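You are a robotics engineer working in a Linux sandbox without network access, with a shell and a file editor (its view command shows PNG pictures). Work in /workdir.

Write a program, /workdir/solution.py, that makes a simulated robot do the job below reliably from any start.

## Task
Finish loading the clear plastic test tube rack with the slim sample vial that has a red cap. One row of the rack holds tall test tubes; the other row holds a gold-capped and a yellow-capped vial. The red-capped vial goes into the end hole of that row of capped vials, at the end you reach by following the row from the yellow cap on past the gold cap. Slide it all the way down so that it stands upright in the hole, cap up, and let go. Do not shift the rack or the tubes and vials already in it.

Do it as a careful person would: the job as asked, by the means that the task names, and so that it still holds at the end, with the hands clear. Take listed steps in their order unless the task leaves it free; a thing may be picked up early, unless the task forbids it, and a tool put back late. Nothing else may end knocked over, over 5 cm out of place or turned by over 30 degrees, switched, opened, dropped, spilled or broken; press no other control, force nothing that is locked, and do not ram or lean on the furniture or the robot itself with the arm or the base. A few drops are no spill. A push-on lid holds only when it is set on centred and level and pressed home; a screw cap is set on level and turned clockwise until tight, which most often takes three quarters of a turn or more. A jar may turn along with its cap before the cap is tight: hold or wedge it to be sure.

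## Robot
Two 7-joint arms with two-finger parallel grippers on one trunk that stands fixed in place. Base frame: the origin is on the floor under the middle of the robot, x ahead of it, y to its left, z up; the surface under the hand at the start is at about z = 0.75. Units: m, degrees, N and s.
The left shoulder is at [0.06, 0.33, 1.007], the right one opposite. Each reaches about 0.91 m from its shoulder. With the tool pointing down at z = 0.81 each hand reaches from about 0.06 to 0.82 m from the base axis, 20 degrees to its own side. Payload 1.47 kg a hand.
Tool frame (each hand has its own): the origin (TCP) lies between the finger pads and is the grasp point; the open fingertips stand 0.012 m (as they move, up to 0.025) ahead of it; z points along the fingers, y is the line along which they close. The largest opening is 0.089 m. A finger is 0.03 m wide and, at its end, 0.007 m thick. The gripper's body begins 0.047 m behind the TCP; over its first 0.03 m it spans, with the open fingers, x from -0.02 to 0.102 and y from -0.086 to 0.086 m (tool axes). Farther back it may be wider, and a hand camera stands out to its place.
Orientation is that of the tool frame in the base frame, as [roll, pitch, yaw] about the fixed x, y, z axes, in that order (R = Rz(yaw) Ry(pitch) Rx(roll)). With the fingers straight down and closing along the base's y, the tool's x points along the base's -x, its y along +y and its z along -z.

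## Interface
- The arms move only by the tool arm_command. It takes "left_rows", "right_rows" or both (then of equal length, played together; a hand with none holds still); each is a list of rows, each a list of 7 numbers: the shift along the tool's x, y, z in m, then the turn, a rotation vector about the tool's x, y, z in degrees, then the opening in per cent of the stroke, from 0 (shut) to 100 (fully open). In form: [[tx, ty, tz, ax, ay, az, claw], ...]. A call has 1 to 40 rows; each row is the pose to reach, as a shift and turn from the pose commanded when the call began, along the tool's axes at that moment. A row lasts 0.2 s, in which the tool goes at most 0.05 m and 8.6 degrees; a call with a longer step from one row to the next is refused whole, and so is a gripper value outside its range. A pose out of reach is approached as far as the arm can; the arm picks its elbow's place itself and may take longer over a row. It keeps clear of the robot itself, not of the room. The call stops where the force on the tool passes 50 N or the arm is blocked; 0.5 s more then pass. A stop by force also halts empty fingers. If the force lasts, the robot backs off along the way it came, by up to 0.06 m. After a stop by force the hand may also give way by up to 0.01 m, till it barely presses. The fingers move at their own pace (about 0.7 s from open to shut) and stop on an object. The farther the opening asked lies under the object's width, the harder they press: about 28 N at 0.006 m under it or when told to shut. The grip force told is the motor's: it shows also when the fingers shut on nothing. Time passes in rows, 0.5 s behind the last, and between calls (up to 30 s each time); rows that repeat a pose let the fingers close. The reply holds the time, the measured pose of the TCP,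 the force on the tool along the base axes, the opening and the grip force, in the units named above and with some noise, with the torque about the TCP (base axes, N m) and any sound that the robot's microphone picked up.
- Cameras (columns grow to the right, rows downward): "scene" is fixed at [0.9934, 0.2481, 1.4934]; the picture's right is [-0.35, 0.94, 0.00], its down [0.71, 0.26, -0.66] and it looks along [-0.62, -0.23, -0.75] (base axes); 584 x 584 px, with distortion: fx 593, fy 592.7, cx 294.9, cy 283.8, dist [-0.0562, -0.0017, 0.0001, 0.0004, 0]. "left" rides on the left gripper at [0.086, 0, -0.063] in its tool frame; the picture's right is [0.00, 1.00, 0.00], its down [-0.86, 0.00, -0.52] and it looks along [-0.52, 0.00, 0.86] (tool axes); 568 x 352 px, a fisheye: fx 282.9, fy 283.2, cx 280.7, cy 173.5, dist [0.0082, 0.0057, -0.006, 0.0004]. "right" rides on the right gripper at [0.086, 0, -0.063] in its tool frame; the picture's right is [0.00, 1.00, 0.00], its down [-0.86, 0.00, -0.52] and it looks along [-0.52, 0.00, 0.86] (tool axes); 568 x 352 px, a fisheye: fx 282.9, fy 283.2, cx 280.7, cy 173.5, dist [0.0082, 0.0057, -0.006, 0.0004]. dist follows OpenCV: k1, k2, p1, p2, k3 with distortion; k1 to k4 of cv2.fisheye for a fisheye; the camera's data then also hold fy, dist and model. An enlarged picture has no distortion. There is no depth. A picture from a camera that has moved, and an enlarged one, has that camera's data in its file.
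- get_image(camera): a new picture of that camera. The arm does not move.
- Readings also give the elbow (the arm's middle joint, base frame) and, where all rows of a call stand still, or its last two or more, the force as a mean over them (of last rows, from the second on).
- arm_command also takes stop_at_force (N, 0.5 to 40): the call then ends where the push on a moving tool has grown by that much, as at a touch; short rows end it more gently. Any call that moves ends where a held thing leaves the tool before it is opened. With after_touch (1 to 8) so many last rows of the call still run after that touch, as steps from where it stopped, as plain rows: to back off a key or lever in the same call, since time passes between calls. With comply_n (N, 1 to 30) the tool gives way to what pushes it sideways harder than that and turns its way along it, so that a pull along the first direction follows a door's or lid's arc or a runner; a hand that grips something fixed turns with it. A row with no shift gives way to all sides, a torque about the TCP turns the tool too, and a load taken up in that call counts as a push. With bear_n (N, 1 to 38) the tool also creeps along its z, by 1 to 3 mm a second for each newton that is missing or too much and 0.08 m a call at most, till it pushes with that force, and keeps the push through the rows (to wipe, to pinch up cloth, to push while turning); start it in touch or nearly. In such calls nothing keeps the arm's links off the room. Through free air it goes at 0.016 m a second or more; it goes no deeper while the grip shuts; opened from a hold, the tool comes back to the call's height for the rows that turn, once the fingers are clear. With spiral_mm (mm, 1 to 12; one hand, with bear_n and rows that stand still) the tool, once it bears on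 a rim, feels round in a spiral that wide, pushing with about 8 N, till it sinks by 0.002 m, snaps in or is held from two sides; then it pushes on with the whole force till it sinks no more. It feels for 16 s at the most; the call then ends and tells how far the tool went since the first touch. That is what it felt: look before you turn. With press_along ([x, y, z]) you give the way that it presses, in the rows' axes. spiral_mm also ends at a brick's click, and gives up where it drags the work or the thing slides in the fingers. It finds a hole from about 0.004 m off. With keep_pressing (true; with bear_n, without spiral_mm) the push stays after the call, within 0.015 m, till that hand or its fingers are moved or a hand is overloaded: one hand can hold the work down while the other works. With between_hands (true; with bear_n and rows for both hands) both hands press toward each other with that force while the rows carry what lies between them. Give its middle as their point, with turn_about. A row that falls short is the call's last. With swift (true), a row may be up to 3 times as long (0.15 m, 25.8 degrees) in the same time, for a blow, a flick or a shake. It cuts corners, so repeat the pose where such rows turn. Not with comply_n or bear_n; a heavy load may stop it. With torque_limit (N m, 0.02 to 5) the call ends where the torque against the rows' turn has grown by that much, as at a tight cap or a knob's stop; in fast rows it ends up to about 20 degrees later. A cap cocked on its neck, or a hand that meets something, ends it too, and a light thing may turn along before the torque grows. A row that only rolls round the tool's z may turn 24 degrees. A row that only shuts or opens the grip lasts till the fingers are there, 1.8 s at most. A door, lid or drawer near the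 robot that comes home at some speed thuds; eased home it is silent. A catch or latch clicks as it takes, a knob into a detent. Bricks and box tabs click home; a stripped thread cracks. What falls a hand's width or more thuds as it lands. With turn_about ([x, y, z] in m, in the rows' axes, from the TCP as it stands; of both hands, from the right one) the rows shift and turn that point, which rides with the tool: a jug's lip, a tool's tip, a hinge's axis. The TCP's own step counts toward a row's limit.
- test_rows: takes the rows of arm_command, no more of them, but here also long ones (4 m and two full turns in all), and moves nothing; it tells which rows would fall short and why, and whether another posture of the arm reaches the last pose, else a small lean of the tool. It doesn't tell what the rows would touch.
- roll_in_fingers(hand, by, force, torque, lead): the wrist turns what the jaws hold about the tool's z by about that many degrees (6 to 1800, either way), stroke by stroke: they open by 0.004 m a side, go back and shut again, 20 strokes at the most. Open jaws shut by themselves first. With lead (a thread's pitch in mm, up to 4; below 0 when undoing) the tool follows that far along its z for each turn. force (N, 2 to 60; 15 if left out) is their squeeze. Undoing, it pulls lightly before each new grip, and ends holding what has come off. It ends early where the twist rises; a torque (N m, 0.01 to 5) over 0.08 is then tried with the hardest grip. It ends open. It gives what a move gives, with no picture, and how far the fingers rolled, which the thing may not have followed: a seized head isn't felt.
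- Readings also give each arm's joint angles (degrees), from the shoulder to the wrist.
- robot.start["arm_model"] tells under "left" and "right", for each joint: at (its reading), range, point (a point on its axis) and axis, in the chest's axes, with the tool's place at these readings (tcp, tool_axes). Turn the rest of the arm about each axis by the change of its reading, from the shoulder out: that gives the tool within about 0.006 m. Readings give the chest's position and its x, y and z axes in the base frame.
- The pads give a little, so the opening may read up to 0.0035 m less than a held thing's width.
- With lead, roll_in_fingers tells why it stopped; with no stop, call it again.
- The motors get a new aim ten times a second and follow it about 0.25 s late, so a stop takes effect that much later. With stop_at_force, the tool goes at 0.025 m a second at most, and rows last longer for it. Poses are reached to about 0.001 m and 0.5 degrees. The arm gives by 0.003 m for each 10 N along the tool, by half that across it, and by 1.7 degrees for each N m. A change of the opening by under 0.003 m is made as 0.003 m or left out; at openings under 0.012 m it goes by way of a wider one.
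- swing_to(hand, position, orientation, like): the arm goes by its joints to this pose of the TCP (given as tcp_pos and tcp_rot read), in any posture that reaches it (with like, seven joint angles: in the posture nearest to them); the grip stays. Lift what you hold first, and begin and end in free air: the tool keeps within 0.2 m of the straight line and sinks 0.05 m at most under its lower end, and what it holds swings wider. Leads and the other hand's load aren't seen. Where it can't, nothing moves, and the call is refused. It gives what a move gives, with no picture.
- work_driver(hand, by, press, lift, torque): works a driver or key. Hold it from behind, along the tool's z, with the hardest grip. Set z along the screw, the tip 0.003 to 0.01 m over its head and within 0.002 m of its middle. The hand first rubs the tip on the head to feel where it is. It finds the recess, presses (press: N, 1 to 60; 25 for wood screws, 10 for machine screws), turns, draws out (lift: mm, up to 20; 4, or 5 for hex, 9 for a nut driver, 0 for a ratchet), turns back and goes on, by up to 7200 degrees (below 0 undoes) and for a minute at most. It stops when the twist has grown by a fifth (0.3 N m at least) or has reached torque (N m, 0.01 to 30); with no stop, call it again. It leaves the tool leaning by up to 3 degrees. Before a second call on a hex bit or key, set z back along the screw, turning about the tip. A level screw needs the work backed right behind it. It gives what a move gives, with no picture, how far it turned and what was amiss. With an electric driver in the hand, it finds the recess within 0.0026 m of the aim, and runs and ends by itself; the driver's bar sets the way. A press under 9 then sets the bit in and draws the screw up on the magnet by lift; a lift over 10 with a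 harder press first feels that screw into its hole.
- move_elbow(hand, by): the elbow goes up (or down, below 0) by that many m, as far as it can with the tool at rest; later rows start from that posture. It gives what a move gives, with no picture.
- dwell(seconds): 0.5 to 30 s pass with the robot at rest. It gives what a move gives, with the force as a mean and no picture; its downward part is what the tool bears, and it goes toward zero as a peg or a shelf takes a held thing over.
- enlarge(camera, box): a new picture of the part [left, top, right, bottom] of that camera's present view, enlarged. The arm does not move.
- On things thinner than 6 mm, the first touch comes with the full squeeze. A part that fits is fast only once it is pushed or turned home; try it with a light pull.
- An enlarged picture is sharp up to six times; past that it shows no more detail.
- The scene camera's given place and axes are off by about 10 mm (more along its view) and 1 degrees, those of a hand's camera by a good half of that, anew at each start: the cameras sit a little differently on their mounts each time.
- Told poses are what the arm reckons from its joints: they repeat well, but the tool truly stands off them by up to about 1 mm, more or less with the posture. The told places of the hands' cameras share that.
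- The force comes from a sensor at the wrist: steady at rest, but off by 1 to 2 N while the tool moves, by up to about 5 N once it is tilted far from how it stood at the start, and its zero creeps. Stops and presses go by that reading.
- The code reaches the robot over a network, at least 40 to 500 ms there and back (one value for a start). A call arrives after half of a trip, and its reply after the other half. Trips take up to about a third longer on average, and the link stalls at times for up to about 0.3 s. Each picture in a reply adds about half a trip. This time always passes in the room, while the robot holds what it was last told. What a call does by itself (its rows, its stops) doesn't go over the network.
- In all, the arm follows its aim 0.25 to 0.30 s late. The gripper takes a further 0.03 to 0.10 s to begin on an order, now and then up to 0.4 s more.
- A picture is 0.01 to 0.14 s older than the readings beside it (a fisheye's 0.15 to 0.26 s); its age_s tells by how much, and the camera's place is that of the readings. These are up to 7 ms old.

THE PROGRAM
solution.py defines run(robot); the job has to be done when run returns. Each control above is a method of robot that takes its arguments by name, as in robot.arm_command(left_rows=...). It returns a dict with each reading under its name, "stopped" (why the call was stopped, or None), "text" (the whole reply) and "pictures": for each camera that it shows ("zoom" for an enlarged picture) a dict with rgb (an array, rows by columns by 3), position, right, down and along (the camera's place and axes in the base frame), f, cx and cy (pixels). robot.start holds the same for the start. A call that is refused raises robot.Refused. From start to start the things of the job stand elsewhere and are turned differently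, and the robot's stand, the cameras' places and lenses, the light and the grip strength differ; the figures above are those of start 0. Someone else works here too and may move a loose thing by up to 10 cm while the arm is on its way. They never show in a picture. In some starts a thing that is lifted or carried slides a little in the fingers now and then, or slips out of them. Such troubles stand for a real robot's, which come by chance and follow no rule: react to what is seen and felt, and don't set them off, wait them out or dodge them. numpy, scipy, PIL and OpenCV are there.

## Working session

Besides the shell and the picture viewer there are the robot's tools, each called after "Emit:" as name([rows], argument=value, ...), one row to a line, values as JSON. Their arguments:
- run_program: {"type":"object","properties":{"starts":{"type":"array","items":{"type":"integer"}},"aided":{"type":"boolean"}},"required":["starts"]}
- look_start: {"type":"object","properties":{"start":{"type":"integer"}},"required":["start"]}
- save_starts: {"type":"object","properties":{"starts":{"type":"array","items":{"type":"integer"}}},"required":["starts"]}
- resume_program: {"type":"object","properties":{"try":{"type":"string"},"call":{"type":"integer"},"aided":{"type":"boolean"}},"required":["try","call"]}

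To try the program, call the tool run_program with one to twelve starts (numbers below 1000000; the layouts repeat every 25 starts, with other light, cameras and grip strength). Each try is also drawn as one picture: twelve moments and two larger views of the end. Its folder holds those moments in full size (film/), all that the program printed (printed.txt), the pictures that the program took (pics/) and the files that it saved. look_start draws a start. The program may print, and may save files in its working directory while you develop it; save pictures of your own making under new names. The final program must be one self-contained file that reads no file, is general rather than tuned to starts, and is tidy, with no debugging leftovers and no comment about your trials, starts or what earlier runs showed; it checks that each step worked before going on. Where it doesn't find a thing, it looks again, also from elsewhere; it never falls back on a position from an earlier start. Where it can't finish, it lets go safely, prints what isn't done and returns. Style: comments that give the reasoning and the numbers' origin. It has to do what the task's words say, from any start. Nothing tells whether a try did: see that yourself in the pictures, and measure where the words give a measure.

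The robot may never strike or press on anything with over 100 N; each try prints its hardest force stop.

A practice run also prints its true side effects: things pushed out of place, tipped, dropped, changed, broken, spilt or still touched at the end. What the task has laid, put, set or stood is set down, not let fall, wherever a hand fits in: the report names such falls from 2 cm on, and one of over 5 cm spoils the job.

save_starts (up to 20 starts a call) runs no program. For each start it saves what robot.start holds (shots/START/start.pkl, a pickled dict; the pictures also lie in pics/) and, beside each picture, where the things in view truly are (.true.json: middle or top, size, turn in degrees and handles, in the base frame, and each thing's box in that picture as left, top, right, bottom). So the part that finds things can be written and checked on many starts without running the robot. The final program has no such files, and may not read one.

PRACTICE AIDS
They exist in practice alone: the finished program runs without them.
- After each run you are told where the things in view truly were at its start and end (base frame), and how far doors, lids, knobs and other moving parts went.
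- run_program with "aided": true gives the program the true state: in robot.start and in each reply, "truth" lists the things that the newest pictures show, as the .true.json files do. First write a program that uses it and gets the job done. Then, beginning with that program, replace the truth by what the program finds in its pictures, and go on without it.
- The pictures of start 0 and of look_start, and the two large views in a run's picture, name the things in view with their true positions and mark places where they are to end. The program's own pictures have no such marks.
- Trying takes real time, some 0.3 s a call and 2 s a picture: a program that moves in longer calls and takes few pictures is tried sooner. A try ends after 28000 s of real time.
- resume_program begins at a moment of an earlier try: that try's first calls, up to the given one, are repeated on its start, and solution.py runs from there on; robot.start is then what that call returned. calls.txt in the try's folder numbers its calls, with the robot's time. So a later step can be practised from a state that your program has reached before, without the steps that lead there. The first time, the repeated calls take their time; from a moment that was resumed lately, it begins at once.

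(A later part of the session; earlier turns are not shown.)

```bash
cd /workdir && cat final.py
```

```text
"""Stand the red-capped vial in the end hole of the rack's row of capped vials.

The hole leaves the vial 2 mm on each side, while the cameras' given places are off by 6 to 10 mm. So
the right hand calibrates its own camera on the rack, and then measures the hole and the held vial with
that one camera from one pose, where most of the remaining error cancels.

  1. Find the rack, calibrate the hand camera on it, and read from the caps which hole is meant.
  2. Find the vial and take it by two flats of its square cap, which squares it up in the fingers.
  3. Carry it upright to the hole, measure both again, lower it till it touches the floor, and let go.
  4. Look whether it stands in the hole and the rack is where it was.

After a step that fails, the vial is set down on the table and the work begins again with a new look.
Units are m, degrees and N; rotation vectors are in radians. Pixel limits refer to 8-bit colours.
"""
from dataclasses import dataclass, replace
from functools import cached_property

import cv2
import numpy as np
from scipy import ndimage
from scipy.optimize import least_squares
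from scipy.spatial.transform import Rotation

# From the robot's description.
TABLE_Z = 0.75
SHOULDER = np.array([0.06, -0.33, 1.007])
EYE = np.array([0.086, 0.0, -0.063])  # the hand camera's place in the tool frame
STROKE = 0.0887
FINGER_HALF = 0.015  # half a finger's width
FINGER_TIP = 0.025  # how far the shut fingertips stand ahead of the TCP

# The rack's shape, measured in enlarged pictures. Heights are over the table. The clear plastic shows
# only by its bright edges, so the model is a set of rings: (height, radius, width of the bright line).
COLUMNS = 6
PITCH = 0.025
ROW_GAP = 0.029
RIM = (0.1565, 0.0071, 0.0012)  # the mouth of a tall tube
HOLE_RINGS = ((0.0653, 0.00885, 0.0009), (0.0363, 0.00885, 0.0009), (0.0062, 0.00475, 0.0009))
FLOOR = 0.007  # the lowest of the three plates has holes narrower than the vial, which stands on it
DEPTH = HOLE_RINGS[0][0] - FLOOR
YELLOW_Z = 0.092  # middle of the yellow cap
GOLD_Z = 0.080  # top of the gold cap

# The vial, measured likewise: 91 mm tall and 13 mm thick, its cap a square block with rounded edges.
CAP_HALF = np.array([0.0068, 0.0068, 0.0102])
CAP_ROUND = np.array([0.0016, 0.0016, 0.00085])  # how far the rounding reaches in along each axis
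CAP_Z = 0.081  # from the foot to the middle of the cap

# The hand camera looks 31 degrees off the fingers: at this lean it looks down on the cap and the hole,
# and the front of the gripper's body passes 4 cm over the tall tubes while the vial is seated.
TILT = 35
# The cap's middle in the tool frame: on the pads, near their ends, so that the body stays high.
GRASP_POINT = np.array([-0.003, 0.0, 0.015])
# The tubes end at z = 0.91. A swing may sink by 0.05 and the fingertips add 0.025.
TRAVEL_Z = 1.0
CARRY = 0.1 * np.array([0.0, 0.0, 1.0])  # the foot travels this high, 3.5 cm over the rack's top plate
# Joint angles with the elbow out and the wrist bent forward, the posture with most reach over the table.
POSTURE = [20, 30, 25, 100, -30, 35, 60]
LEFT_REST = np.array([0.36, 0.40, 1.10])  # out of the right arm's way and of the scene camera's view
# Places to look from. The hand camera sees 0.2 m or more to each side, so these cover the arm's reach.
SWEEP = [np.array([x, y, TABLE_Z]) for y in (0.0, -0.25, 0.2) for x in (0.45, 0.7)]
TOUCH = 2  # the least force that stands out from the wrist sensor's error in motion
ROUNDS = 10

UP = np.array([0.0, 0.0, 1.0])


class Retry(Exception):
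    """A step did not work; a new look and a new grasp may mend it."""


class GiveUp(Exception):
    """Nothing is left to try."""


# ---------------------------------------------------------------------------------------- geometry

def turn(vector):
    return Rotation.from_rotvec(vector).as_matrix()


def turn_of(matrix):
    return Rotation.from_matrix(matrix).as_rotvec()


def unit(vectors):
    return vectors / np.linalg.norm(vectors, axis=-1, keepdims=True)


def circle(count):
    angle = np.arange(count) * 2 * np.pi / count
    return np.stack([np.cos(angle), np.sin(angle), 0 * angle], -1)


def bearing(way):
    return np.degrees(np.arctan2(way[1], way[0]))


def wrap(angle, period=360):
    return (angle + period / 2) % period - period / 2


def level(heading):
    """The axes ahead, left and up for a heading."""
    return turn(np.radians(heading) * UP)


def hand_axes(heading, tilt, roll=0):
    """Tool axes with the fingers leaning from straight down toward a heading, the camera in front."""
    leaning = Rotation.from_euler("ZYX", [heading, -tilt, 180], degrees=True)
    return leaning.as_matrix() @ level(roll)


def easy_heading(place):
    """A heading for the hand from which it can turn 45 degrees either way, by the arm's model.

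    Near the shoulder the fingers have to point to the arm's own side, far out they point away from it.
    """
    way = (place - SHOULDER)[:2]
    return bearing(way) - np.interp(np.linalg.norm(way), [0.35, 0.55, 0.75], [100, 65, 10])


# ---------------------------------------------------------------------------------------- pictures

def sample(image, pixels):
    return ndimage.map_coordinates(image, [pixels[..., 1], pixels[..., 0]], order=1)


def mounted(picture, mount):
    """A camera's true place and axes; mount is its shift and turn from the given ones, in its own axes."""
    axes = turn(turn_of(np.column_stack([picture[key] for key in ("right", "down", "along")])))
    return picture["position"] + axes @ mount[:3], axes @ turn(mount[3:])


class View:
    """A picture with its camera model."""

    def __init__(self, picture, mount=(0.0,) * 6):
        self.picture = picture
        self.rgb = picture["rgb"].astype(np.float32)
        self.place, self.axes = mounted(picture, mount)
        self.focal = np.array([picture["f"], picture.get("fy", picture["f"])])
        self.centre = np.array([picture["cx"], picture["cy"]])

    def bend(self, radius):
        """The lens's radial distortion. The tangential terms are under a pixel and left out."""
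        k = self.picture.get("dist")
        if k is None:
            return radius
        if self.picture.get("model") == "fisheye":
            angle = np.arctan(radius)
            return angle * np.polyval([*k[::-1], 1], angle**2)
        return radius * np.polyval([k[4], k[1], k[0], 1], np.minimum(radius**2, 2))

    def project(self, points):
        local = (points - self.place) @ self.axes
        flat = local[..., :2] / np.maximum(local[..., 2:], 1e-6)
        radius = np.linalg.norm(flat, axis=-1, keepdims=True) + 1e-9
        return self.centre + self.focal * flat * self.bend(radius) / radius

    def rays(self, pixels):
        flat = (pixels - self.centre) / self.focal
        bent = np.linalg.norm(flat, axis=-1, keepdims=True) + 1e-9
        radii = np.tan(np.linspace(0, 1.4, 2000))
        flat = flat * np.interp(bent, self.bend(radii), radii) / bent
        return unit(np.concatenate([flat, np.ones_like(bent)], -1)) @ self.axes.T

    def reach(self, ray, z):
        """Where a ray from the camera comes to a height."""
        return self.place + ray * (z - self.place[2]) / ray[2]

    def scale(self, points):
        """Pixels per m at these points."""
        return self.focal[0] / np.maximum((points - self.place) @ self.axes[:, 2], 1e-3)

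    def plan(self, middle, half, cell):
        """The picture redrawn on a level square, and the place of each cell."""
        steps = np.arange(-half, half, cell)
        grid = middle + np.stack([*np.meshgrid(steps, steps), np.zeros((len(steps),) * 2)], -1)
        pixels = self.project(grid).astype(np.float32)
        return cv2.remap(self.rgb, pixels[..., 0], pixels[..., 1], cv2.INTER_LINEAR), grid

    def strip(self, image, middle, axes, along, aside):
        """Samples of an image on a grid in the plane of the first two axes."""
        grid = middle + along[:, None, None] * axes[:, 0] + aside[:, None] * axes[:, 1]
        return sample(image, self.project(grid))

    # The measures below are ratios of colours, so that they hold in any light. The added constants keep
    # the grain of dark parts from counting.

    @cached_property
    def whiteness(self):
        return np.log(self.rgb.min(-1) + 20)

    @cached_property
    def slopes(self):
        return [ndimage.gaussian_filter(self.whiteness, 0.8, order=order) for order in ((0, 1), (1, 0))]

    @cached_property
    def redness(self):
        """About 0.75 on the cap's lit top; wood and the dull red things stay under 0.6."""
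        rgb = cv2.GaussianBlur(self.rgb, (0, 0), 0.7)
        return (rgb[..., 0] - rgb[..., 1:].max(-1)) / (rgb[..., 0] + 15)

    @cached_property
    def crimson(self):
        """Parts also the cap's shaded sides (over 0.5) from reddish wood (under 0.25)."""
        rgb = cv2.GaussianBlur(self.rgb, (0, 0), 0.7)
        return rgb @ np.float32([1, -2, 1]) / (rgb[..., 0] + 15)


# ---------------------------------------------------------------------------------------- the rack

@dataclass
class Rack:
    """The origin is on the table under the yellow cap; x runs along the rows, y toward the tubes' row.

    A hole is (column, row), with the yellow-capped vial in (0, 0) and the tubes in row 1.
    """
    origin: np.ndarray
    axes: np.ndarray
    tubes: tuple  # columns
    empty: tuple = ()  # holes
    target: int = 0  # column

    def world(self, local):
        return self.origin + np.asarray(local) @ self.axes.T

    def moved(self, change):
        """The rack shifted, and turned about the middle of the rims, which are the best seen part."""
        pivot = self.world([np.mean(self.tubes) * PITCH, ROW_GAP, RIM[0]])
        spin = turn(change[3:])
        return replace(self, origin=pivot + change[:3] + spin @ (self.origin - pivot), axes=spin @ self.axes)

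    @property
    def rims(self):
        return np.array([(column * PITCH, ROW_GAP, *RIM) for column in self.tubes])

    @property
    def possible_holes(self):
        """The holes without a tube or the yellow cap, as far as the rack can extend beyond its tubes."""
        columns = range(max(self.tubes) + 1 - COLUMNS, min(self.tubes) + COLUMNS)
        return [(c, row) for c in columns for row in (0, 1) if c not in (self.tubes if row else [0])]

    @property
    def seat(self):
        """Where the vial's foot is to stand."""
        return self.world([self.target * PITCH, 0, FLOOR])


def hole_rings(holes):
    return np.array([(c * PITCH, row * ROW_GAP, *ring) for c, row in holes for ring in HOLE_RINGS])


def yellow_spots(view, middle, half):
    """Places of yellow patches of about a cap's size (80 to 1200 square mm, by the angle of view)."""
    image, grid = view.plan(np.r_[middle[:2], TABLE_Z + YELLOW_Z], half, 0.001)
    red, green, blue = np.moveaxis(image, -1, 0)
    mask = (green > 0.72 * red) & (green < 1.15 * red) & (blue < 0.4 * green) & (green > 50)
    mask = cv2.morphologyEx(mask.astype(np.uint8), cv2.MORPH_CLOSE, np.ones((3, 3)))
    count, labels, stats, _ = cv2.connectedComponentsWithStats(mask)
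    return [grid[labels == i].mean(0) for i in range(1, count) if 80 < stats[i, cv2.CC_STAT_AREA] < 1200]


def rim_map(view, middle, cell):
    """For each cell of a level square, how much of a bright tube's rim lies round it (1 for all of it)."""
    image, grid = view.plan(middle, COLUMNS * PITCH, cell)
    white = cv2.GaussianBlur(np.log(image.min(-1) + 20), (0, 0), 0.8)

    def shifted(layer, by):
        matrix = np.float32([[1, 0, -by[0] / cell], [0, 1, -by[1] / cell]])
        return cv2.warpAffine(layer, matrix, layer.shape[::-1], borderMode=cv2.BORDER_REPLICATE)

    score = 0
    for way in circle(24):
        # A rim is some 15 % brighter than what lies just inside and outside it. The clip keeps a single
        # glint from counting as a ring.
        sides = [np.clip((white - shifted(white, side * way)) / 0.15, -1, 1) for side in (-0.0015, 0.0015)]
        score += shifted(np.mean(sides, 0), RIM[1] * way) / 24
    return cv2.dilate(score, np.ones((3, 3))), grid[0, 0]


def spot_rack(view, middle, half):
    """The rack, roughly: a yellow cap with a row of rims beside it, in any direction. None if unseen."""
    cell = 0.0005
    along = circle(240)
    across = np.cross(UP, along)
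    columns = np.arange(1 - COLUMNS, COLUMNS)
    steps = np.linspace(-0.005, 0.005, 11)  # the yellow patch's middle is not quite the cap's
    shifts = np.stack([*np.meshgrid(steps, steps), np.zeros((11, 11))], -1).reshape(-1, 3)
    tubes = shifts[:, None, None] + ROW_GAP * across[:, None] + columns[:, None] * PITCH * along[:, None]
    # The camera's height may be off by 3 cm in 20, which changes the scale, so several are tried.
    tables = TABLE_Z + (view.place[2] - TABLE_Z - RIM[0]) * np.linspace(-0.15, 0.15, 13)
    best, rack = 0.5, None  # half of each rim at the least
    for seen in yellow_spots(view, middle, half):
        for table in tables:
            origin = view.reach(seen - view.place, table + YELLOW_Z) - YELLOW_Z * UP
            score, corner = rim_map(view, origin + RIM[0] * UP, cell)
            scores = sample(score, (origin + tubes - corner) / cell)
            total = np.sort(scores)[..., 1 - COLUMNS:].mean(-1)
            i, j = np.unravel_index(total.argmax(), total.shape)
            if total[i, j] > best:
                best = total[i, j]
                found = tuple(columns[scores[i, j] > 0.6 * best])
                rack = Rack(origin + shifts[i], np.column_stack([along[j], across[j], UP]), found)
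    return rack


def ring_bars(view, rack, rings, offsets):
    """How well a bright line shows at some offsets across each of 36 points of each ring.

    Returns the points in the rack's frame, their pixels, the pixels per m of offset, and the strengths.
    """
    local = rings[:, None, :3] + rings[:, None, 3:4] * circle(36)
    pixels = view.project(rack.world(local))
    normal = unit((np.roll(pixels, -1, 1) - np.roll(pixels, 1, 1))[..., ::-1] * [1, -1] + 1e-9)
    step = normal * view.scale(rack.world(local))[..., None]

    def slope(side):
        at = pixels[:, :, None] + step[:, :, None] * (offsets + side * rings[:, 4, None, None] / 2)[..., None]
        return sum(sample(view.slopes[k], at) * normal[..., k, None] for k in (0, 1))

    # A line needs a rise and a fall, so that the edge of a shadow counts for nothing.
    return local, pixels, step, np.sqrt(np.maximum(slope(-1), 0) * np.maximum(-slope(1), 0))


def ring_evidence(view, rack, rings):
    """For each ring 0 to 1: about 0.9 for a rim, 0.7 for a hole in plain view, 0.1 for nothing."""
    bars = ring_bars(view, rack, rings, np.linspace(-0.0002, 0.0002, 3))[3].max(-1)
    return (bars / (bars + 0.01)).mean(-1)


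def fit_rings(view, rack, rings, reaches):
    """Move the rack till its rings lie on the nearest bright lines, sought within narrowing reaches."""
    change = np.zeros(6)
    doubt = np.array([0.01] * 3 + [np.radians(1)] * 3)
< truncated lines 338-665 >
...])[:2], TABLE_Z + 0.127]
        axes = hand_axes(bearing(middle - SHOULDER), tilt, roll)
        sight = axes @ self.eye_axes[:, 2]
        # With the camera 0.2 m over the rims the rack fills the picture and the TCP is at travel height.
        if not self.arm.swing(middle + sight * 0.225 / sight[2] - axes @ EYE, axes):
            return None
        ends = rack.world([(column * PITCH, y, z) for column in (min(rack.tubes), max(rack.tubes))
                           for y, z in ((0, 0), (0, YELLOW_Z), (ROW_GAP, RIM[0]))])
        view = View(self.zoom(ends + (TABLE_Z - rack.origin[2]) * UP, 0.04).picture)
        seen = spot_rack(view, middle, 0.15)
        return seen and (view, fit_rack(view, seen, seen.possible_holes))

    def survey(self):
        """Locate the rack and calibrate the hand camera on it, from three views."""
        self.arm.grip(STROKE)  # wide open, the fingers stay out of the picture's middle
        rack, sightings = self.find_rack(), []
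        # The mount's error rolls with the hand and the rack doesn't, which tells the two apart.
        for tilt, roll in ((40, 30), (35, 70), (40, -5), (35, 50), (45, 10)):
            sighting = self.sight_rack(rack, tilt, roll) if len(sightings) < 3 else None
            if sighting:
                sightings.append(sighting)
                rack = sighting[1]
        if len(sightings) < 3:
            raise Retry("the hand camera does not show the rack")
        mount, rack, miss = calibrate(sightings)
        # The layout is read only once, while the hole that is meant is still empty.
        self.layout = self.layout or read_layout(sightings)
        if miss > 6 or not self.layout:
            raise Retry("the views of the rack do not agree, or do not show which hole is meant")
        self.mount, self.rack = mount, replace(rack, **self.layout)

    def check_rack(self):
        """Measure the rack again from where the hand is; it must still be where it was."""
        rack, yellow = self.rack, [0, 0, YELLOW_Z]
        rims = sorted(rack.rims[:, :3].tolist(), key=lambda rim: abs(rim[0] - rack.target * PITCH))
        view = self.zoom(rack.world([(rack.target * PITCH, 0, 0), yellow, *rims[:3]]), 0.015)
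        seen = fit_rack(view, rack, rack.empty)
        # From pose to pose the calibration leaves up to 3 mm. The rims alone would also match a rack
        # that was moved by whole columns, so the yellow cap has to be in its place too.
        if (np.linalg.norm(seen.seat - rack.seat) > 0.006 or not yellow_spots(view, seen.world(yellow), 0.012)
                or np.sum(ring_evidence(view, seen, seen.rims) > 0.7) < 2):
            self.rack = None
            raise Retry("the rack is not where it was")
        self.rack = seen

    def measure_cap(self, guess):
        view = self.zoom(guess, 0.02)
        return next(filter(None, (fit_cap(view, mask, place) for place, mask in red_spots(view))), None)

    def leads(self):
        """Places to look for the vial from: the likely ones first, then all over the table."""
        if self.last_seen is not None:
            yield self.last_seen
        for camera in ("right", "scene", "left"):
            yield from (place for place, _ in red_spots(self.look(camera))[:2])
        for place in SWEEP:
            yield place
            yield from (spot for spot, _ in red_spots(self.look("right"))[:1])

    def find_cap(self):
        """Find the red cap, and end with the hand over it."""
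        for lead in self.leads():
            if np.linalg.norm(lead - SHOULDER) < 0.9 and self.hover(lead):
                for place, _ in red_spots(self.look("right")):
                    cap = self.measure_cap(place)
                    if cap and (np.linalg.norm((cap.place - lead)[:2]) < 0.05 or self.hover(cap.place)):
                        self.last_seen = cap.place
                        return cap
        raise GiveUp("the vial is nowhere to be seen standing or lying flat on the table")

    def confirm(self, cap, within):
        """Measure the cap again: it is better seen from nearer by, and someone may have moved it."""
        seen = self.measure_cap(cap.place)
        if seen is None or seen.lying != cap.lying or np.linalg.norm((seen.place - cap.place)[:2]) > within:
            raise Retry("the vial is not where it was")
        return seen

    def seated(self, cap):
        """In the hole the cap can lean 5 mm off the axis; on the middle plate it would be 30 mm higher."""
        if cap is None or cap.lying:
            return False
        off = cap.place - self.rack.seat - CAP_Z * UP
        return np.linalg.norm(off[:2]) < 0.008 and abs(off[2]) < 0.008

    # Taking the vial

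    def pick_heading(self, cap):
        """The easiest heading square to the cap's flats at which the gripper's body misses the tubes."""
        tubes = self.rack.world(self.rack.rims[:, :3]) - cap.place

        def clearance(heading):
            # Under the rims' height the hand takes up 0.03 m ahead, 0.15 behind and 0.08 to the sides.
            ahead, aside, _ = (tubes @ level(heading)).T
            return min(np.max([ahead - 0.03, -0.15 - ahead, abs(aside) - 0.08], 0).min(), 0)

        easy = easy_heading(cap.place)
        return max(easy + wrap(cap.yaw - easy, 90) + np.array([0, 90, -90]), key=clearance)

    def shut(self):
        self.arm.grip(0.022)  # nearly, at first, so that the pads meet the cap slowly
        self.arm.grip(0)
        if not self.arm.holding:
            raise Retry("the fingers did not shut on the cap")

    def pick(self, cap):
        """Take the standing vial by its cap, looking again at each step down."""
        arm = self.arm
        arm.grip(0.05)
        heading = self.pick_heading(cap)
        # At 0.045 the fingertips are still over the cap; from there on they pass it with 18 mm to spare.
        for height, options in ((0.12, {}), (0.045, {"stop_at_force": 4}), (0, {"stop_at_force": 4})):
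            heading += wrap(cap.yaw - heading, 90)
            axes = hand_axes(heading, TILT)
            arm.go(np.r_[cap.place[:2], TABLE_Z + CAP_Z + height] - axes @ GRASP_POINT, axes, **options)
            cap = self.confirm(cap, 0.01 if height else 0.002)
        self.shut()
        self.home = np.r_[cap.place[:2], TABLE_Z]
        # The vial still stands on the table, so this picture shows how the cap looks when it is upright.
        view = self.zoom(cap.place, 0.02)
        left = -arm.pose[1][:, 1]
        ahead = unit(np.cross(left, UP))
        axes = np.column_stack([ahead, left, np.cross(ahead, left)])
        top = cap.place + CAP_HALF[2] * UP
        marks = cap_marks(view, top, axes)
        if marks is None:
            raise Retry("the cap does not show between the fingers")
        self.grasp = (top - view.place) @ view.axes, view.axes.T @ axes, marks
        self.check_hold(view)
        self.lift(heading)

    def pick_lying(self, cap):
        """Take a lying vial by its cap and bring it upright over the place where it stood."""
        arm = self.arm
        cap = self.confirm(cap, 0.01)
        heading = lying_heading(self.zoom(cap.place, 0.08), cap)
        place = np.r_[cap.place[:2], TABLE_Z + CAP_HALF[0]]
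        up = level(heading)[:, 0]
        # Leaning 20 degrees toward the foot, the hand need not go fully level to stand the vial up. The
        # fingertips' lower corner goes beside the cap's outer half, so that the pads cover most of it.
        axes = hand_axes(heading, -20)
        tcp = place + 0.006 * up - axes @ [FINGER_HALF, 0, FINGER_TIP]
        # High up, the arm reaches farther with the fingers leaning away from the shoulder.
        outward = np.cos(np.radians(heading - bearing(place - SHOULDER)))
        above = np.r_[tcp[:2], TRAVEL_Z + 0.02], hand_axes(heading, 25 * outward)
        arm.grip(0.03)
        if not arm.swing(*above):
            raise Retry("the hand cannot turn to the lying vial")
        arm.go(tcp + 0.06 * UP, axes)
        # Feel for the table, then back off by what the fingertips advance as they shut.
        arm.go(tcp + 0.005 * UP, stop_at_force=4)
        arm.move(tcp - 0.012 * UP, step=0.001, stop_at_force=TOUCH)
        if arm.place[2] > tcp[2]:
            raise Retry("something is in the way of the fingers")
        arm.go(arm.place + 0.0025 * UP)
        self.shut()
        self.vial = (place - CAP_Z * up - arm.place) @ arm.axes, up @ arm.axes
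        arm.go(arm.place + 0.06 * UP)
        home = np.r_[place[:2], TABLE_Z] if self.home is None else self.home
        self.way = [(home + 2 * CARRY, easy_heading(home))]
        arm.go(*above)
        if not arm.swing(*self.pose_for(*self.way[0])):
            raise Retry("the vial could not be turned upright")

    # Holding the vial

    @property
    def foot(self):
        place, axes = self.arm.pose
        return place + axes @ self.vial[0]

    def check_hold(self, view=None):
        """Measure where the vial now is in the fingers."""
        place, tool = self.arm.pose
        view = view or self.zoom(self.foot + tool @ self.vial[1] * CAP_Z, 0.02)
        top, axes, first = view.place + view.axes @ self.grasp[0], view.axes @ self.grasp[1], self.grasp[2]
        marks = cap_marks(view, top, axes) if self.arm.holding else None
        if marks is None:
            raise Retry("the cap is no longer between the fingers")
        ahead, rise, lean = slide_of(marks, first, ((view.place - top) @ axes)[[0, 2]])
        up = axes @ [np.sin(lean), 0, np.cos(lean)]
        foot = top + axes @ [ahead, first[2:].mean(), rise] - (CAP_Z + CAP_HALF[2]) * up
        self.vial = (foot - place) @ tool, up @ tool
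        # Beyond this the cap nears the pads' ends, and the hand's lean would bring it close to the tubes.
        if abs(lean) > np.radians(8) or np.hypot(ahead, rise) > 0.01:
            raise Retry("the vial has slid in the fingers")

    def pose_for(self, foot, heading):
        """The tool's pose that has the held vial upright with its foot at a place."""
        held_foot, up = self.vial
        axes = hand_axes(heading, np.degrees(np.arctan2(up[0], -up[2])))
        return foot - axes @ held_foot, axes

    def carry(self, foot, heading, **options):
        self.last_seen = foot
        self.arm.go(*self.pose_for(foot, heading), **options)
        self.way.append((foot, heading))

    def lift(self, heading):
        self.way = [(self.home + CARRY, heading)]
        self.arm.go(self.arm.place + CARRY)
        self.check_hold()

    def lower(self, floor, heading):
        """Lower the vial till it touches something: briskly to 6 mm over a floor, then at 5 mm a second."""
        if self.arm.move(*self.pose_for(floor + 0.006 * UP, heading), step=0.005, stop_at_force=TOUCH):
            self.arm.move(self.arm.place - 0.02 * UP, step=0.001, stop_at_force=TOUCH)

    def insert(self):
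        """Carry the vial to the hole and slide it down till it stands on the floor."""
        # The hand comes from beyond the row's end, where its body is clear of the tall tubes, turned
        # toward the arm's own direction by as much as that allows.
        inward = bearing(self.rack.origin - self.rack.seat)
        heading = inward + np.clip(wrap(bearing(self.rack.seat - SHOULDER) - inward), -41, 41)
        # It stops short of the rack to see that this is still there, and turns toward the row only then:
        # turning nearer to the shoulder would flip the wrist into a posture with less reach.
        short = self.rack.seat + level(heading) @ [-0.11, 0, 0] + CARRY
        self.carry(short, bearing(short - SHOULDER) - 45)
        self.carry(short, heading)
        self.check_hold()
        self.check_rack()
        self.carry(self.rack.seat + CARRY, heading)
        for _ in range(3):
            self.carry(self.rack.seat + (DEPTH + 0.015) * UP, heading, step=0.01)
            self.check_rack()
            self.check_hold()
            # The last correction is made while the foot is still over the top plate.
            if self.arm.move(*self.pose_for(self.rack.seat + (DEPTH + 0.005) * UP, heading),
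                             step=0.005, stop_at_force=TOUCH):
                self.lower(self.rack.seat, heading)
            self.check_hold()
            # The plates are 29 mm apart, so a touch within 8 mm of the floor's height is the floor.
            if abs(self.foot[2] - self.rack.seat[2]) < 0.008:
                self.way = []
                return
            self.arm.go(self.arm.place + (self.rack.seat[2] + DEPTH + 0.015 - self.foot[2]) * UP, step=0.01)
        raise Retry("the vial does not go down the hole")

    def free_hand(self):
        """Set a vial that is still aloft down where it came from, let go, and rise to travel height."""
        arm = self.arm
        if arm.holding and self.way:
            for foot, heading in reversed(self.way):
                self.last_seen = foot
                arm.go(*self.pose_for(foot, heading))
            self.lower(np.r_[foot[:2], TABLE_Z], heading)
            if arm.holding and self.foot[2] > TABLE_Z + 0.015:
                raise Retry("something is under the vial")
        self.way = []
        if arm.place[2] < TRAVEL_Z - 0.01:
            if arm.claw == 0:
                arm.grip(0.024)  # 5 mm off the cap on each side, and still clear of the next tube
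            arm.go(arm.place - 0.05 * arm.axes[:, 2] + 0.03 * UP, step=0.01)
            arm.go(np.r_[arm.place[:2], TRAVEL_Z])

    def attempt(self):
        """Go on from whatever state things are in; tell whether the vial is then seen in its hole."""
        self.free_hand()
        if self.rack is None:
            self.survey()
        self.arm.grip(0.05)
        cap = self.find_cap()
        if cap.lying:
            self.pick_lying(cap)
            return False
        if not self.seated(cap):
            self.pick(cap)
            self.insert()
            self.free_hand()
        self.check_rack()
        return self.seated(self.measure_cap(self.rack.seat + CAP_Z * UP))

    def do(self):
        if not Arm(self.robot, "left").move(LEFT_REST, step=0.045):
            print("The left arm did not get all the way aside.")  # the right arm keeps clear of it anyway
        self.last_seen = next((place for place, _ in red_spots(View(self.lens))), None)
        for _ in range(ROUNDS):
            try:
                if self.attempt():
                    return
            except Retry as why:
                print(f"Beginning again: {why}.")
        raise GiveUp(f"{ROUNDS} attempts were not enough")


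def run(robot):
    job = Job(robot)
    try:
        job.do()
        print("Done: the red-capped vial stands in the end hole, and the rack is where it was.")
    except (GiveUp, robot.Refused) as why:
        print(f"Not done: the red-capped vial is not in its hole; {why}.")
        try:
            job.free_hand()
        except (Retry, robot.Refused) as why:
            print(f"The hand is not clear and keeps what it holds: {why}.")
```

```bash
cd /workdir && cat dev.py fault.py mk.sh sumr.py; cat runs/014_start207/notes.txt | tail -60
```

```text
# ---- development harness
import pickle, traceback
np.set_printoptions(precision=2, suppress=True, linewidth=220)
_L = {"log": [], "truth": {}, "lines": []}
def _say(*a):
    _L["lines"].append(" ".join(f"{x:.3f}" if isinstance(x, float) else str(x) for x in a))
class _Proxy:
    def __init__(s, robot):
        s._r = robot; s.start = robot.start; s.Refused = robot.Refused
    def __getattr__(s, n):
        def f(**k):
            try: o = getattr(s._r, n)(**k)
            except s._r.Refused as e:
                _say("  REFUSED", n, str(e)[:300]); raise
            _L["log"].append((n, k, dict(o)))
            if "right_tcp_pos" in o and n != "get_image":
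                extra = o["text"].split("1.0]]")[-1].strip()[:200]
                _say("  #%d" % len(_L["log"]), n[:5], o["t"], o["right_tcp_pos"], np.round(o["right_joint angles"]).astype(int), o["right_force"], o["right_gripper_width"], (o["stopped"] or "")[:90], "" if o["stopped"] else extra)
            return o
        return f
def _wrap(owner, name, show):
    f = owner[name] if isinstance(owner, dict) else getattr(owner, name)
    def g(*a, **k):
        r = f(*a, **k); _say(name, len(_L["log"]), *show(r, *a)); return r
    if isinstance(owner, dict): owner[name] = g
    else: setattr(owner, name, g)
_G = globals()
_wrap(_G, "calibrate", lambda r, *a: [r[0][:3] * 1000, np.degrees(r[0][3:]), r[2]])
_wrap(_G, "fit_cap", lambda r, *a: [None] if r is None else [r.place * 1000, r.yaw, r.lying])
_wrap(_G, "cap_marks", lambda r, *a: [None] if r is None else [r * 1000])
_wrap(_G, "slide_of", lambda r, *a: [r * [1000, 1000, 57.3]])
_wrap(_G, "lying_heading", lambda r, *a: [r])
_wrap(Job, "check_rack", lambda r, j: [j.rack.seat * 1000])
_wrap(Job, "lower", lambda r, j, floor, h: [(j.foot - floor) * 1000])
_wrap(Job, "seated", lambda r, j, c: [r, None if c is None else (c.place - j.rack.seat - CAP_Z * UP) * 1000])
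_run = run
def run(robot):
    try: _run(_Proxy(robot))
    except Exception: print(traceback.format_exc()[-700:])
    finally:
        open("notes.txt", "w").write("\n".join(_L["lines"]) + "\n")
        pickle.dump((dict(robot.start), _L["log"]), open("log.pkl", "wb"))

# ---- fault injection
import os, re
_F = {"n": 0}
def _fault(job):
    return _FAULTS[int(round(job.robot.start["right_tcp_pos"][2] * 1e4)) % len(_FAULTS)]
def _once(job, name):
    f = _fault(job)
    if f[0] == name and not _F.get(name):
        _F[name] = True; print("FAULT", f); return f
_lift = Job.lift
def lift(job, heading):
    arm = job.arm
    f = _once(job, "slide")
    if f:
        arm.grip(0.022)
        spin = turn(np.radians(f[3]) * arm.axes[:, 1]); cap = job.home + CAP_Z * UP
        arm.move(cap + spin @ (arm.place - cap) + level(heading) @ [f[1], 0, f[2]], spin @ arm.axes, step=0.005)
        arm.grip(0)
    f = _once(job, "move")
    if f:
        old = job.home.copy(); _lift(job, heading)
        job.way = []; job.carry(old + [f[1], f[2], 0.1], heading); job.free_hand(); job.last_seen = old
        raise Retry("(moved)")
    _lift(job, heading)
Job.lift = lift
_carry = Job.carry
def carry(job, foot, heading, **k):
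    arm = job.arm
    f = _once(job, "drop")
    if f:
        p, a = job.pose_for(foot, heading)
        arm.move(arm.place + f[1] * (p - arm.place), turn(level(f[2])[:, 1] * 0.3) @ arm.axes)
        rows = [[*(arm.axes.T @ level(f[2]) @ [0.002 * i, 0, 0]).tolist(), 0, 0, 0, 40] for i in (1, 2, 3, 3)]
        arm.reading = job.robot.arm_command(right_rows=rows); arm.place = arm.pose[0]
        arm.grip(0)
    _carry(job, foot, heading, **k)
Job.carry = carry
_look = Job.look
def look(job, camera):
    v = _look(job, camera)
    if _fault(job)[0] == "blind" and camera != "right":
        _once(job, "blind"); v.rgb *= 0
    return v
Job.look = look
_find = Job.find_cap
def find_cap(job):
    if _fault(job)[0] == "blind" and not _F.get("lost"): _F["lost"] = 1; job.last_seen = None
    f = _once(job, "rack")
    if f: job.rack = replace(job.rack, origin=job.rack.origin + job.rack.axes @ f[1:])
    return _find(job)
Job.find_cap = find_cap
_check = Job.check_hold
def check_hold(job, view=None):
    _check(job, view)
    f = _fault(job)
    if f[0] == "miss" and len(job.way) >= 5 and _F["n"] < f[2]:
        _once(job, "miss"); _F["n"] += 1
        job.vial = (job.vial[0] + [0, f[1], 0], job.vial[1])
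Job.check_hold = check_hold
#!/bin/bash
cd /workdir; cat final.py dev.py > solution.py
if [ -n "$1" ]; then cat fault.py >> solution.py; echo "_FAULTS = $1" >> solution.py; fi
python -c "import solution"
import sys,glob,re
import numpy as np
for d in sorted(glob.glob(sys.argv[1])):
    L=open(d+'/notes.txt').read().splitlines()
    num=lambda l:[float(x) for x in re.findall(r'-?\d+\.?\d*',l.split(' ',2)[2])]
    g=lambda n:[l for l in L if l.startswith(n+' ')]
    cal=[round(num(l)[-1],1) for l in g('calibrate')]
    mk=[num(l) for l in g('cap_marks') if 'None' not in l]
    sl=np.array([num(l) for l in g('slide_of')] or [[0,0,0]])
    print(d[5:],'cal',cal,'lat',round((mk[0][2]+mk[0][3])/2,1) if mk else None,'w',[round(m[3]-m[2],1) for m in mk[1:]],'sl',sl[abs(sl).sum(1).argmax()].round(1).tolist(),'low',[np.round(num(l),1).tolist() for l in g('lower')],'seat',np.round(num(g('seated')[-1]),1).tolist() if g('seated') else None,'REF' if any('REFUSED' in l for l in L) else '')
  #6 swing 20.700 [0.7321, 0.0272, 1.034] [18 35 13 73 -7 38 69] [0.3, -0.7, 0.0] 0.089  
  #8 swing 27.200 [0.7231, 0.0848, 0.9987] [ -4  53  59  72 -65  42  26] [-0.2, -1.1, -0.5] 0.089  
calibrate 9 [3.65 1.83 2.19] [-0.4  -0.05 -0.07] 1.036
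  #10 arm_c 32.900 [0.7227, 0.0851, 0.9988] [ -4  53  59  72 -65  42  26] [0.0, -0.9, -0.1] 0.050  
  #11 swing 35.500 [0.514, -0.0547, 1.0002] [ 46   6  -2 111 -39  63  99] [-0.3, -0.5, -0.3] 0.050  
fit_cap 13 [530.05 -51.59 831.61] 89.453 False
seated 13 False [-245.26  -92.11   -6.39]
  #14 arm_c 37.600 [0.5141, -0.0542, 1.0002] [ 46   6  -2 111 -39  63  99] [0.1, -0.4, -0.3] 0.050  
  #15 arm_c 39.800 [0.5237, -0.0513, 0.9651] [ 40  -1  -5 129 -43  30  70] [-0.2, -0.3, -0.2] 0.050  
fit_cap 16 [530.98 -49.52 833.02] 89.476 False
  #17 arm_c 44.100 [0.5242, -0.0494, 0.8899] [ 40   8  -7 130 -58  21  85] [-0.5, -0.4, -0.2] 0.050  
fit_cap 18 [531.02 -50.01 832.07] -0.520 False
  #19 arm_c 47.400 [0.5248, -0.0501, 0.8454] [ 41  14  -9 129 -68  18  96] [-0.2, -0.5, 0.1] 0.050  
fit_cap 20 [530.79 -49.93 831.56] 89.517 False
  #21 arm_c 49.400 [0.5247, -0.0501, 0.8453] [ 41  14  -9 129 -68  18  96] [0.0, -0.7, -0.2] 0.022  
  #22 arm_c 50.600 [0.5247, -0.0501, 0.8452] [ 41  14  -9 129 -68  18  96] [-0.1, -0.8, -0.1] 0.014  
cap_marks 23 [-6.4  10.14 -7.03  5.69]
cap_marks 23 [-6.4  10.14 -7.03  5.69]
slide_of 23 [0. 0. 0.]
  #24 arm_c 53.000 [0.5244, -0.0502, 0.9452] [ 39   1  -4 130 -46  27  73] [-0.6, -0.5, -0.6] 0.014  
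cap_marks 25 [-6.38 10.14 -7.01  5.69]
slide_of 25 [0. 0. 0.]
  #26 arm_c 55.000 [0.5588, -0.0469, 0.946] [ 38   5  -8 128 -92  19 116] [-0.5, -0.6, -0.9] 0.014  
  #27 arm_c 56.600 [0.5522, -0.0486, 0.946] [ 38   4  -8 129 -94  19 118] [0.1, -0.3, -0.2] 0.035  heard: thud
  #28 arm_c 58.100 [0.5524, -0.0486, 0.9461] [ 38   4  -8 129 -94  19 118] [0.0, -0.4, -0.3] 0.000  
  #29 arm_c 60.700 [0.692, -0.0353, 0.9518] [ 32  31   0  86 -38  46  75] [-0.3, -0.5, -0.3] 0.000  
  #30 arm_c 63.700 [0.693, -0.0414, 0.9517] [-13  32  41  99 -13  24 -17] [-0.1, -0.7, -0.1] 0.000  
  #32 arm_c 65.700 [0.693, -0.0413, 0.9517] [-13  32  41  99 -13  24 -17] [-0.3, -0.7, -0.2] 0.024  
  #33 arm_c 68.200 [0.6723, -0.0614, 1.0226] [-21  23  48 100  -6  31 -21] [0.0, -0.4, -0.2] 0.024  
  #34 arm_c 69.500 [0.6727, -0.0618, 1.0004] [-20  24  47 102  -7  28 -21] [-0.3, -0.8, 0.0] 0.024  
  #35 arm_c 71.000 [0.6726, -0.0619, 1.0005] [-20  24  47 102  -7  28 -21] [-0.3, -0.8, 0.0] 0.050  
  #36 swing 73.400 [0.6968, -0.0369, 0.9992] [ 13  25  17  91 -38  37  51] [-0.2, -0.3, -0.9] 0.050  
  #40 swing 76.500 [0.5615, 0.0517, 0.9995] [ 28  16  18 102 -44  47  76] [-0.5, -1.0, -0.2] 0.050  
fit_cap 42 None
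  #44 swing 79.500 [0.4447, 0.0764, 0.9998] [ 51   9   8 108 -41  60  94] [-0.3, -0.3, -0.1] 0.050  
fit_cap 46 [481.79  -8.64 758.5 ] 5.803 True
  #47 swing 82.500 [0.4813, -0.0073, 1.0004] [ 46   6   4 111 -40  64 100] [0.1, -0.3, 0.1] 0.050  
fit_cap 48 [482.    -8.5  756.18] 5.989 True
lying_heading 49 185.989
  #50 arm_c 85.700 [0.482, -0.0083, 1.0] [ 46   6   4 111 -40  64 100] [0.0, -0.3, 0.0] 0.030  
  #51 swing 90.800 [0.4818, -0.0091, 1.0205] [  84   56  -95   77 -121  -80   -4] [-0.4, -0.4, -0.4] 0.030  
  #52 arm_c 93.400 [0.4813, -0.0082, 0.8461] [  88   64  -82   97 -111  -60  -12] [-0.3, -0.1, -0.1] 0.030  
  #53 arm_c 96.500 [0.4817, -0.0091, 0.7901] [  87   66  -77  100 -107  -54  -15] [-0.2, -0.5, 0.0] 0.030  
  #54 arm_c 100.400 [0.4818, -0.0085, 0.7787] [  87   67  -76  101 -105  -54  -16] [-0.4, -0.4, 0.4] 0.030 stopped in row 15 (right hand): the force on the tool changed by as much as was asked; the 
  #55 arm_c 101.400 [0.482, -0.0085, 0.7807] [  87   67  -76  101 -105  -54  -16] [0.1, -0.4, -0.1] 0.030  
  #56 arm_c 102.600 [0.482, -0.0085, 0.7806] [  87   67  -76  101 -105  -54  -16] [0.1, -0.4, -0.3] 0.022  
  #57 arm_c 104.000 [0.482, -0.0084, 0.7807] [  87   67  -76  101 -105  -54  -16] [0.0, -0.3, -0.2] 0.014  
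  #58 arm_c 105.700 [0.4814, -0.0086, 0.8409] [  88   63  -81   98 -111  -59  -13] [-0.1, -0.6, -0.2] 0.014  
  #59 arm_c 108.300 [0.4819, -0.0089, 1.0205] [  83   56  -94   76 -122  -80   -3] [-0.3, -0.4, -0.2] 0.014  
  REFUSED swing_to it found no way there; nothing moved
  #60 arm_c 111.100 [0.49, -0.0193, 1.0229] [  56   57  -43   30 -170  -95  -10] [-0.1, -0.2, 0.2] 0.014  
  #61 arm_c 112.200 [0.4898, -0.0191, 1.0224] [  56   57  -43   30 -170  -95  -10] [-0.2, -0.1, 0.2] 0.014  
  #62 arm_c 113.300 [0.4898, -0.0192, 1.0224] [  55   58  -43   28 -170  -96  -10] [-0.3, -0.1, 0.0] 0.014  
  #63 arm_c 114.300 [0.4898, -0.0192, 1.0226] [  56   57  -43   30 -171  -95  -11] [-0.2, -0.1, 0.1] 0.014  
  #64 arm_c 115.300 [0.4897, -0.0194, 1.0224] [  56   57  -43   30 -171  -95  -11] [-0.1, -0.2, 0.0] 0.014  
  #65 arm_c 116.400 [0.4894, -0.0199, 1.0219] [  56   57  -43   30 -171  -95  -11] [-0.1, 0.1, -0.1] 0.014  
  #66 arm_c 117.400 [0.4893, -0.0198, 1.0221] [  56   57  -43   30 -171  -95  -11] [-0.2, 0.0, 0.1] 0.014  
  #67 arm_c 118.500 [0.4893, -0.0198, 1.0221] [  56   58  -43   28 -171  -96  -12] [-0.3, -0.3, 0.2] 0.014  
  #68 arm_c 119.800 [0.4889, -0.0206, 1.0222] [  58   56  -43   33 -172  -94  -12] [-0.5, -0.2, -0.5] 0.014  
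  #69 arm_c 120.900 [0.4891, -0.022, 1.0214] [  57   58  -43   29 -172  -96  -15] [-0.7, -0.3, 0.1] 0.014  
```

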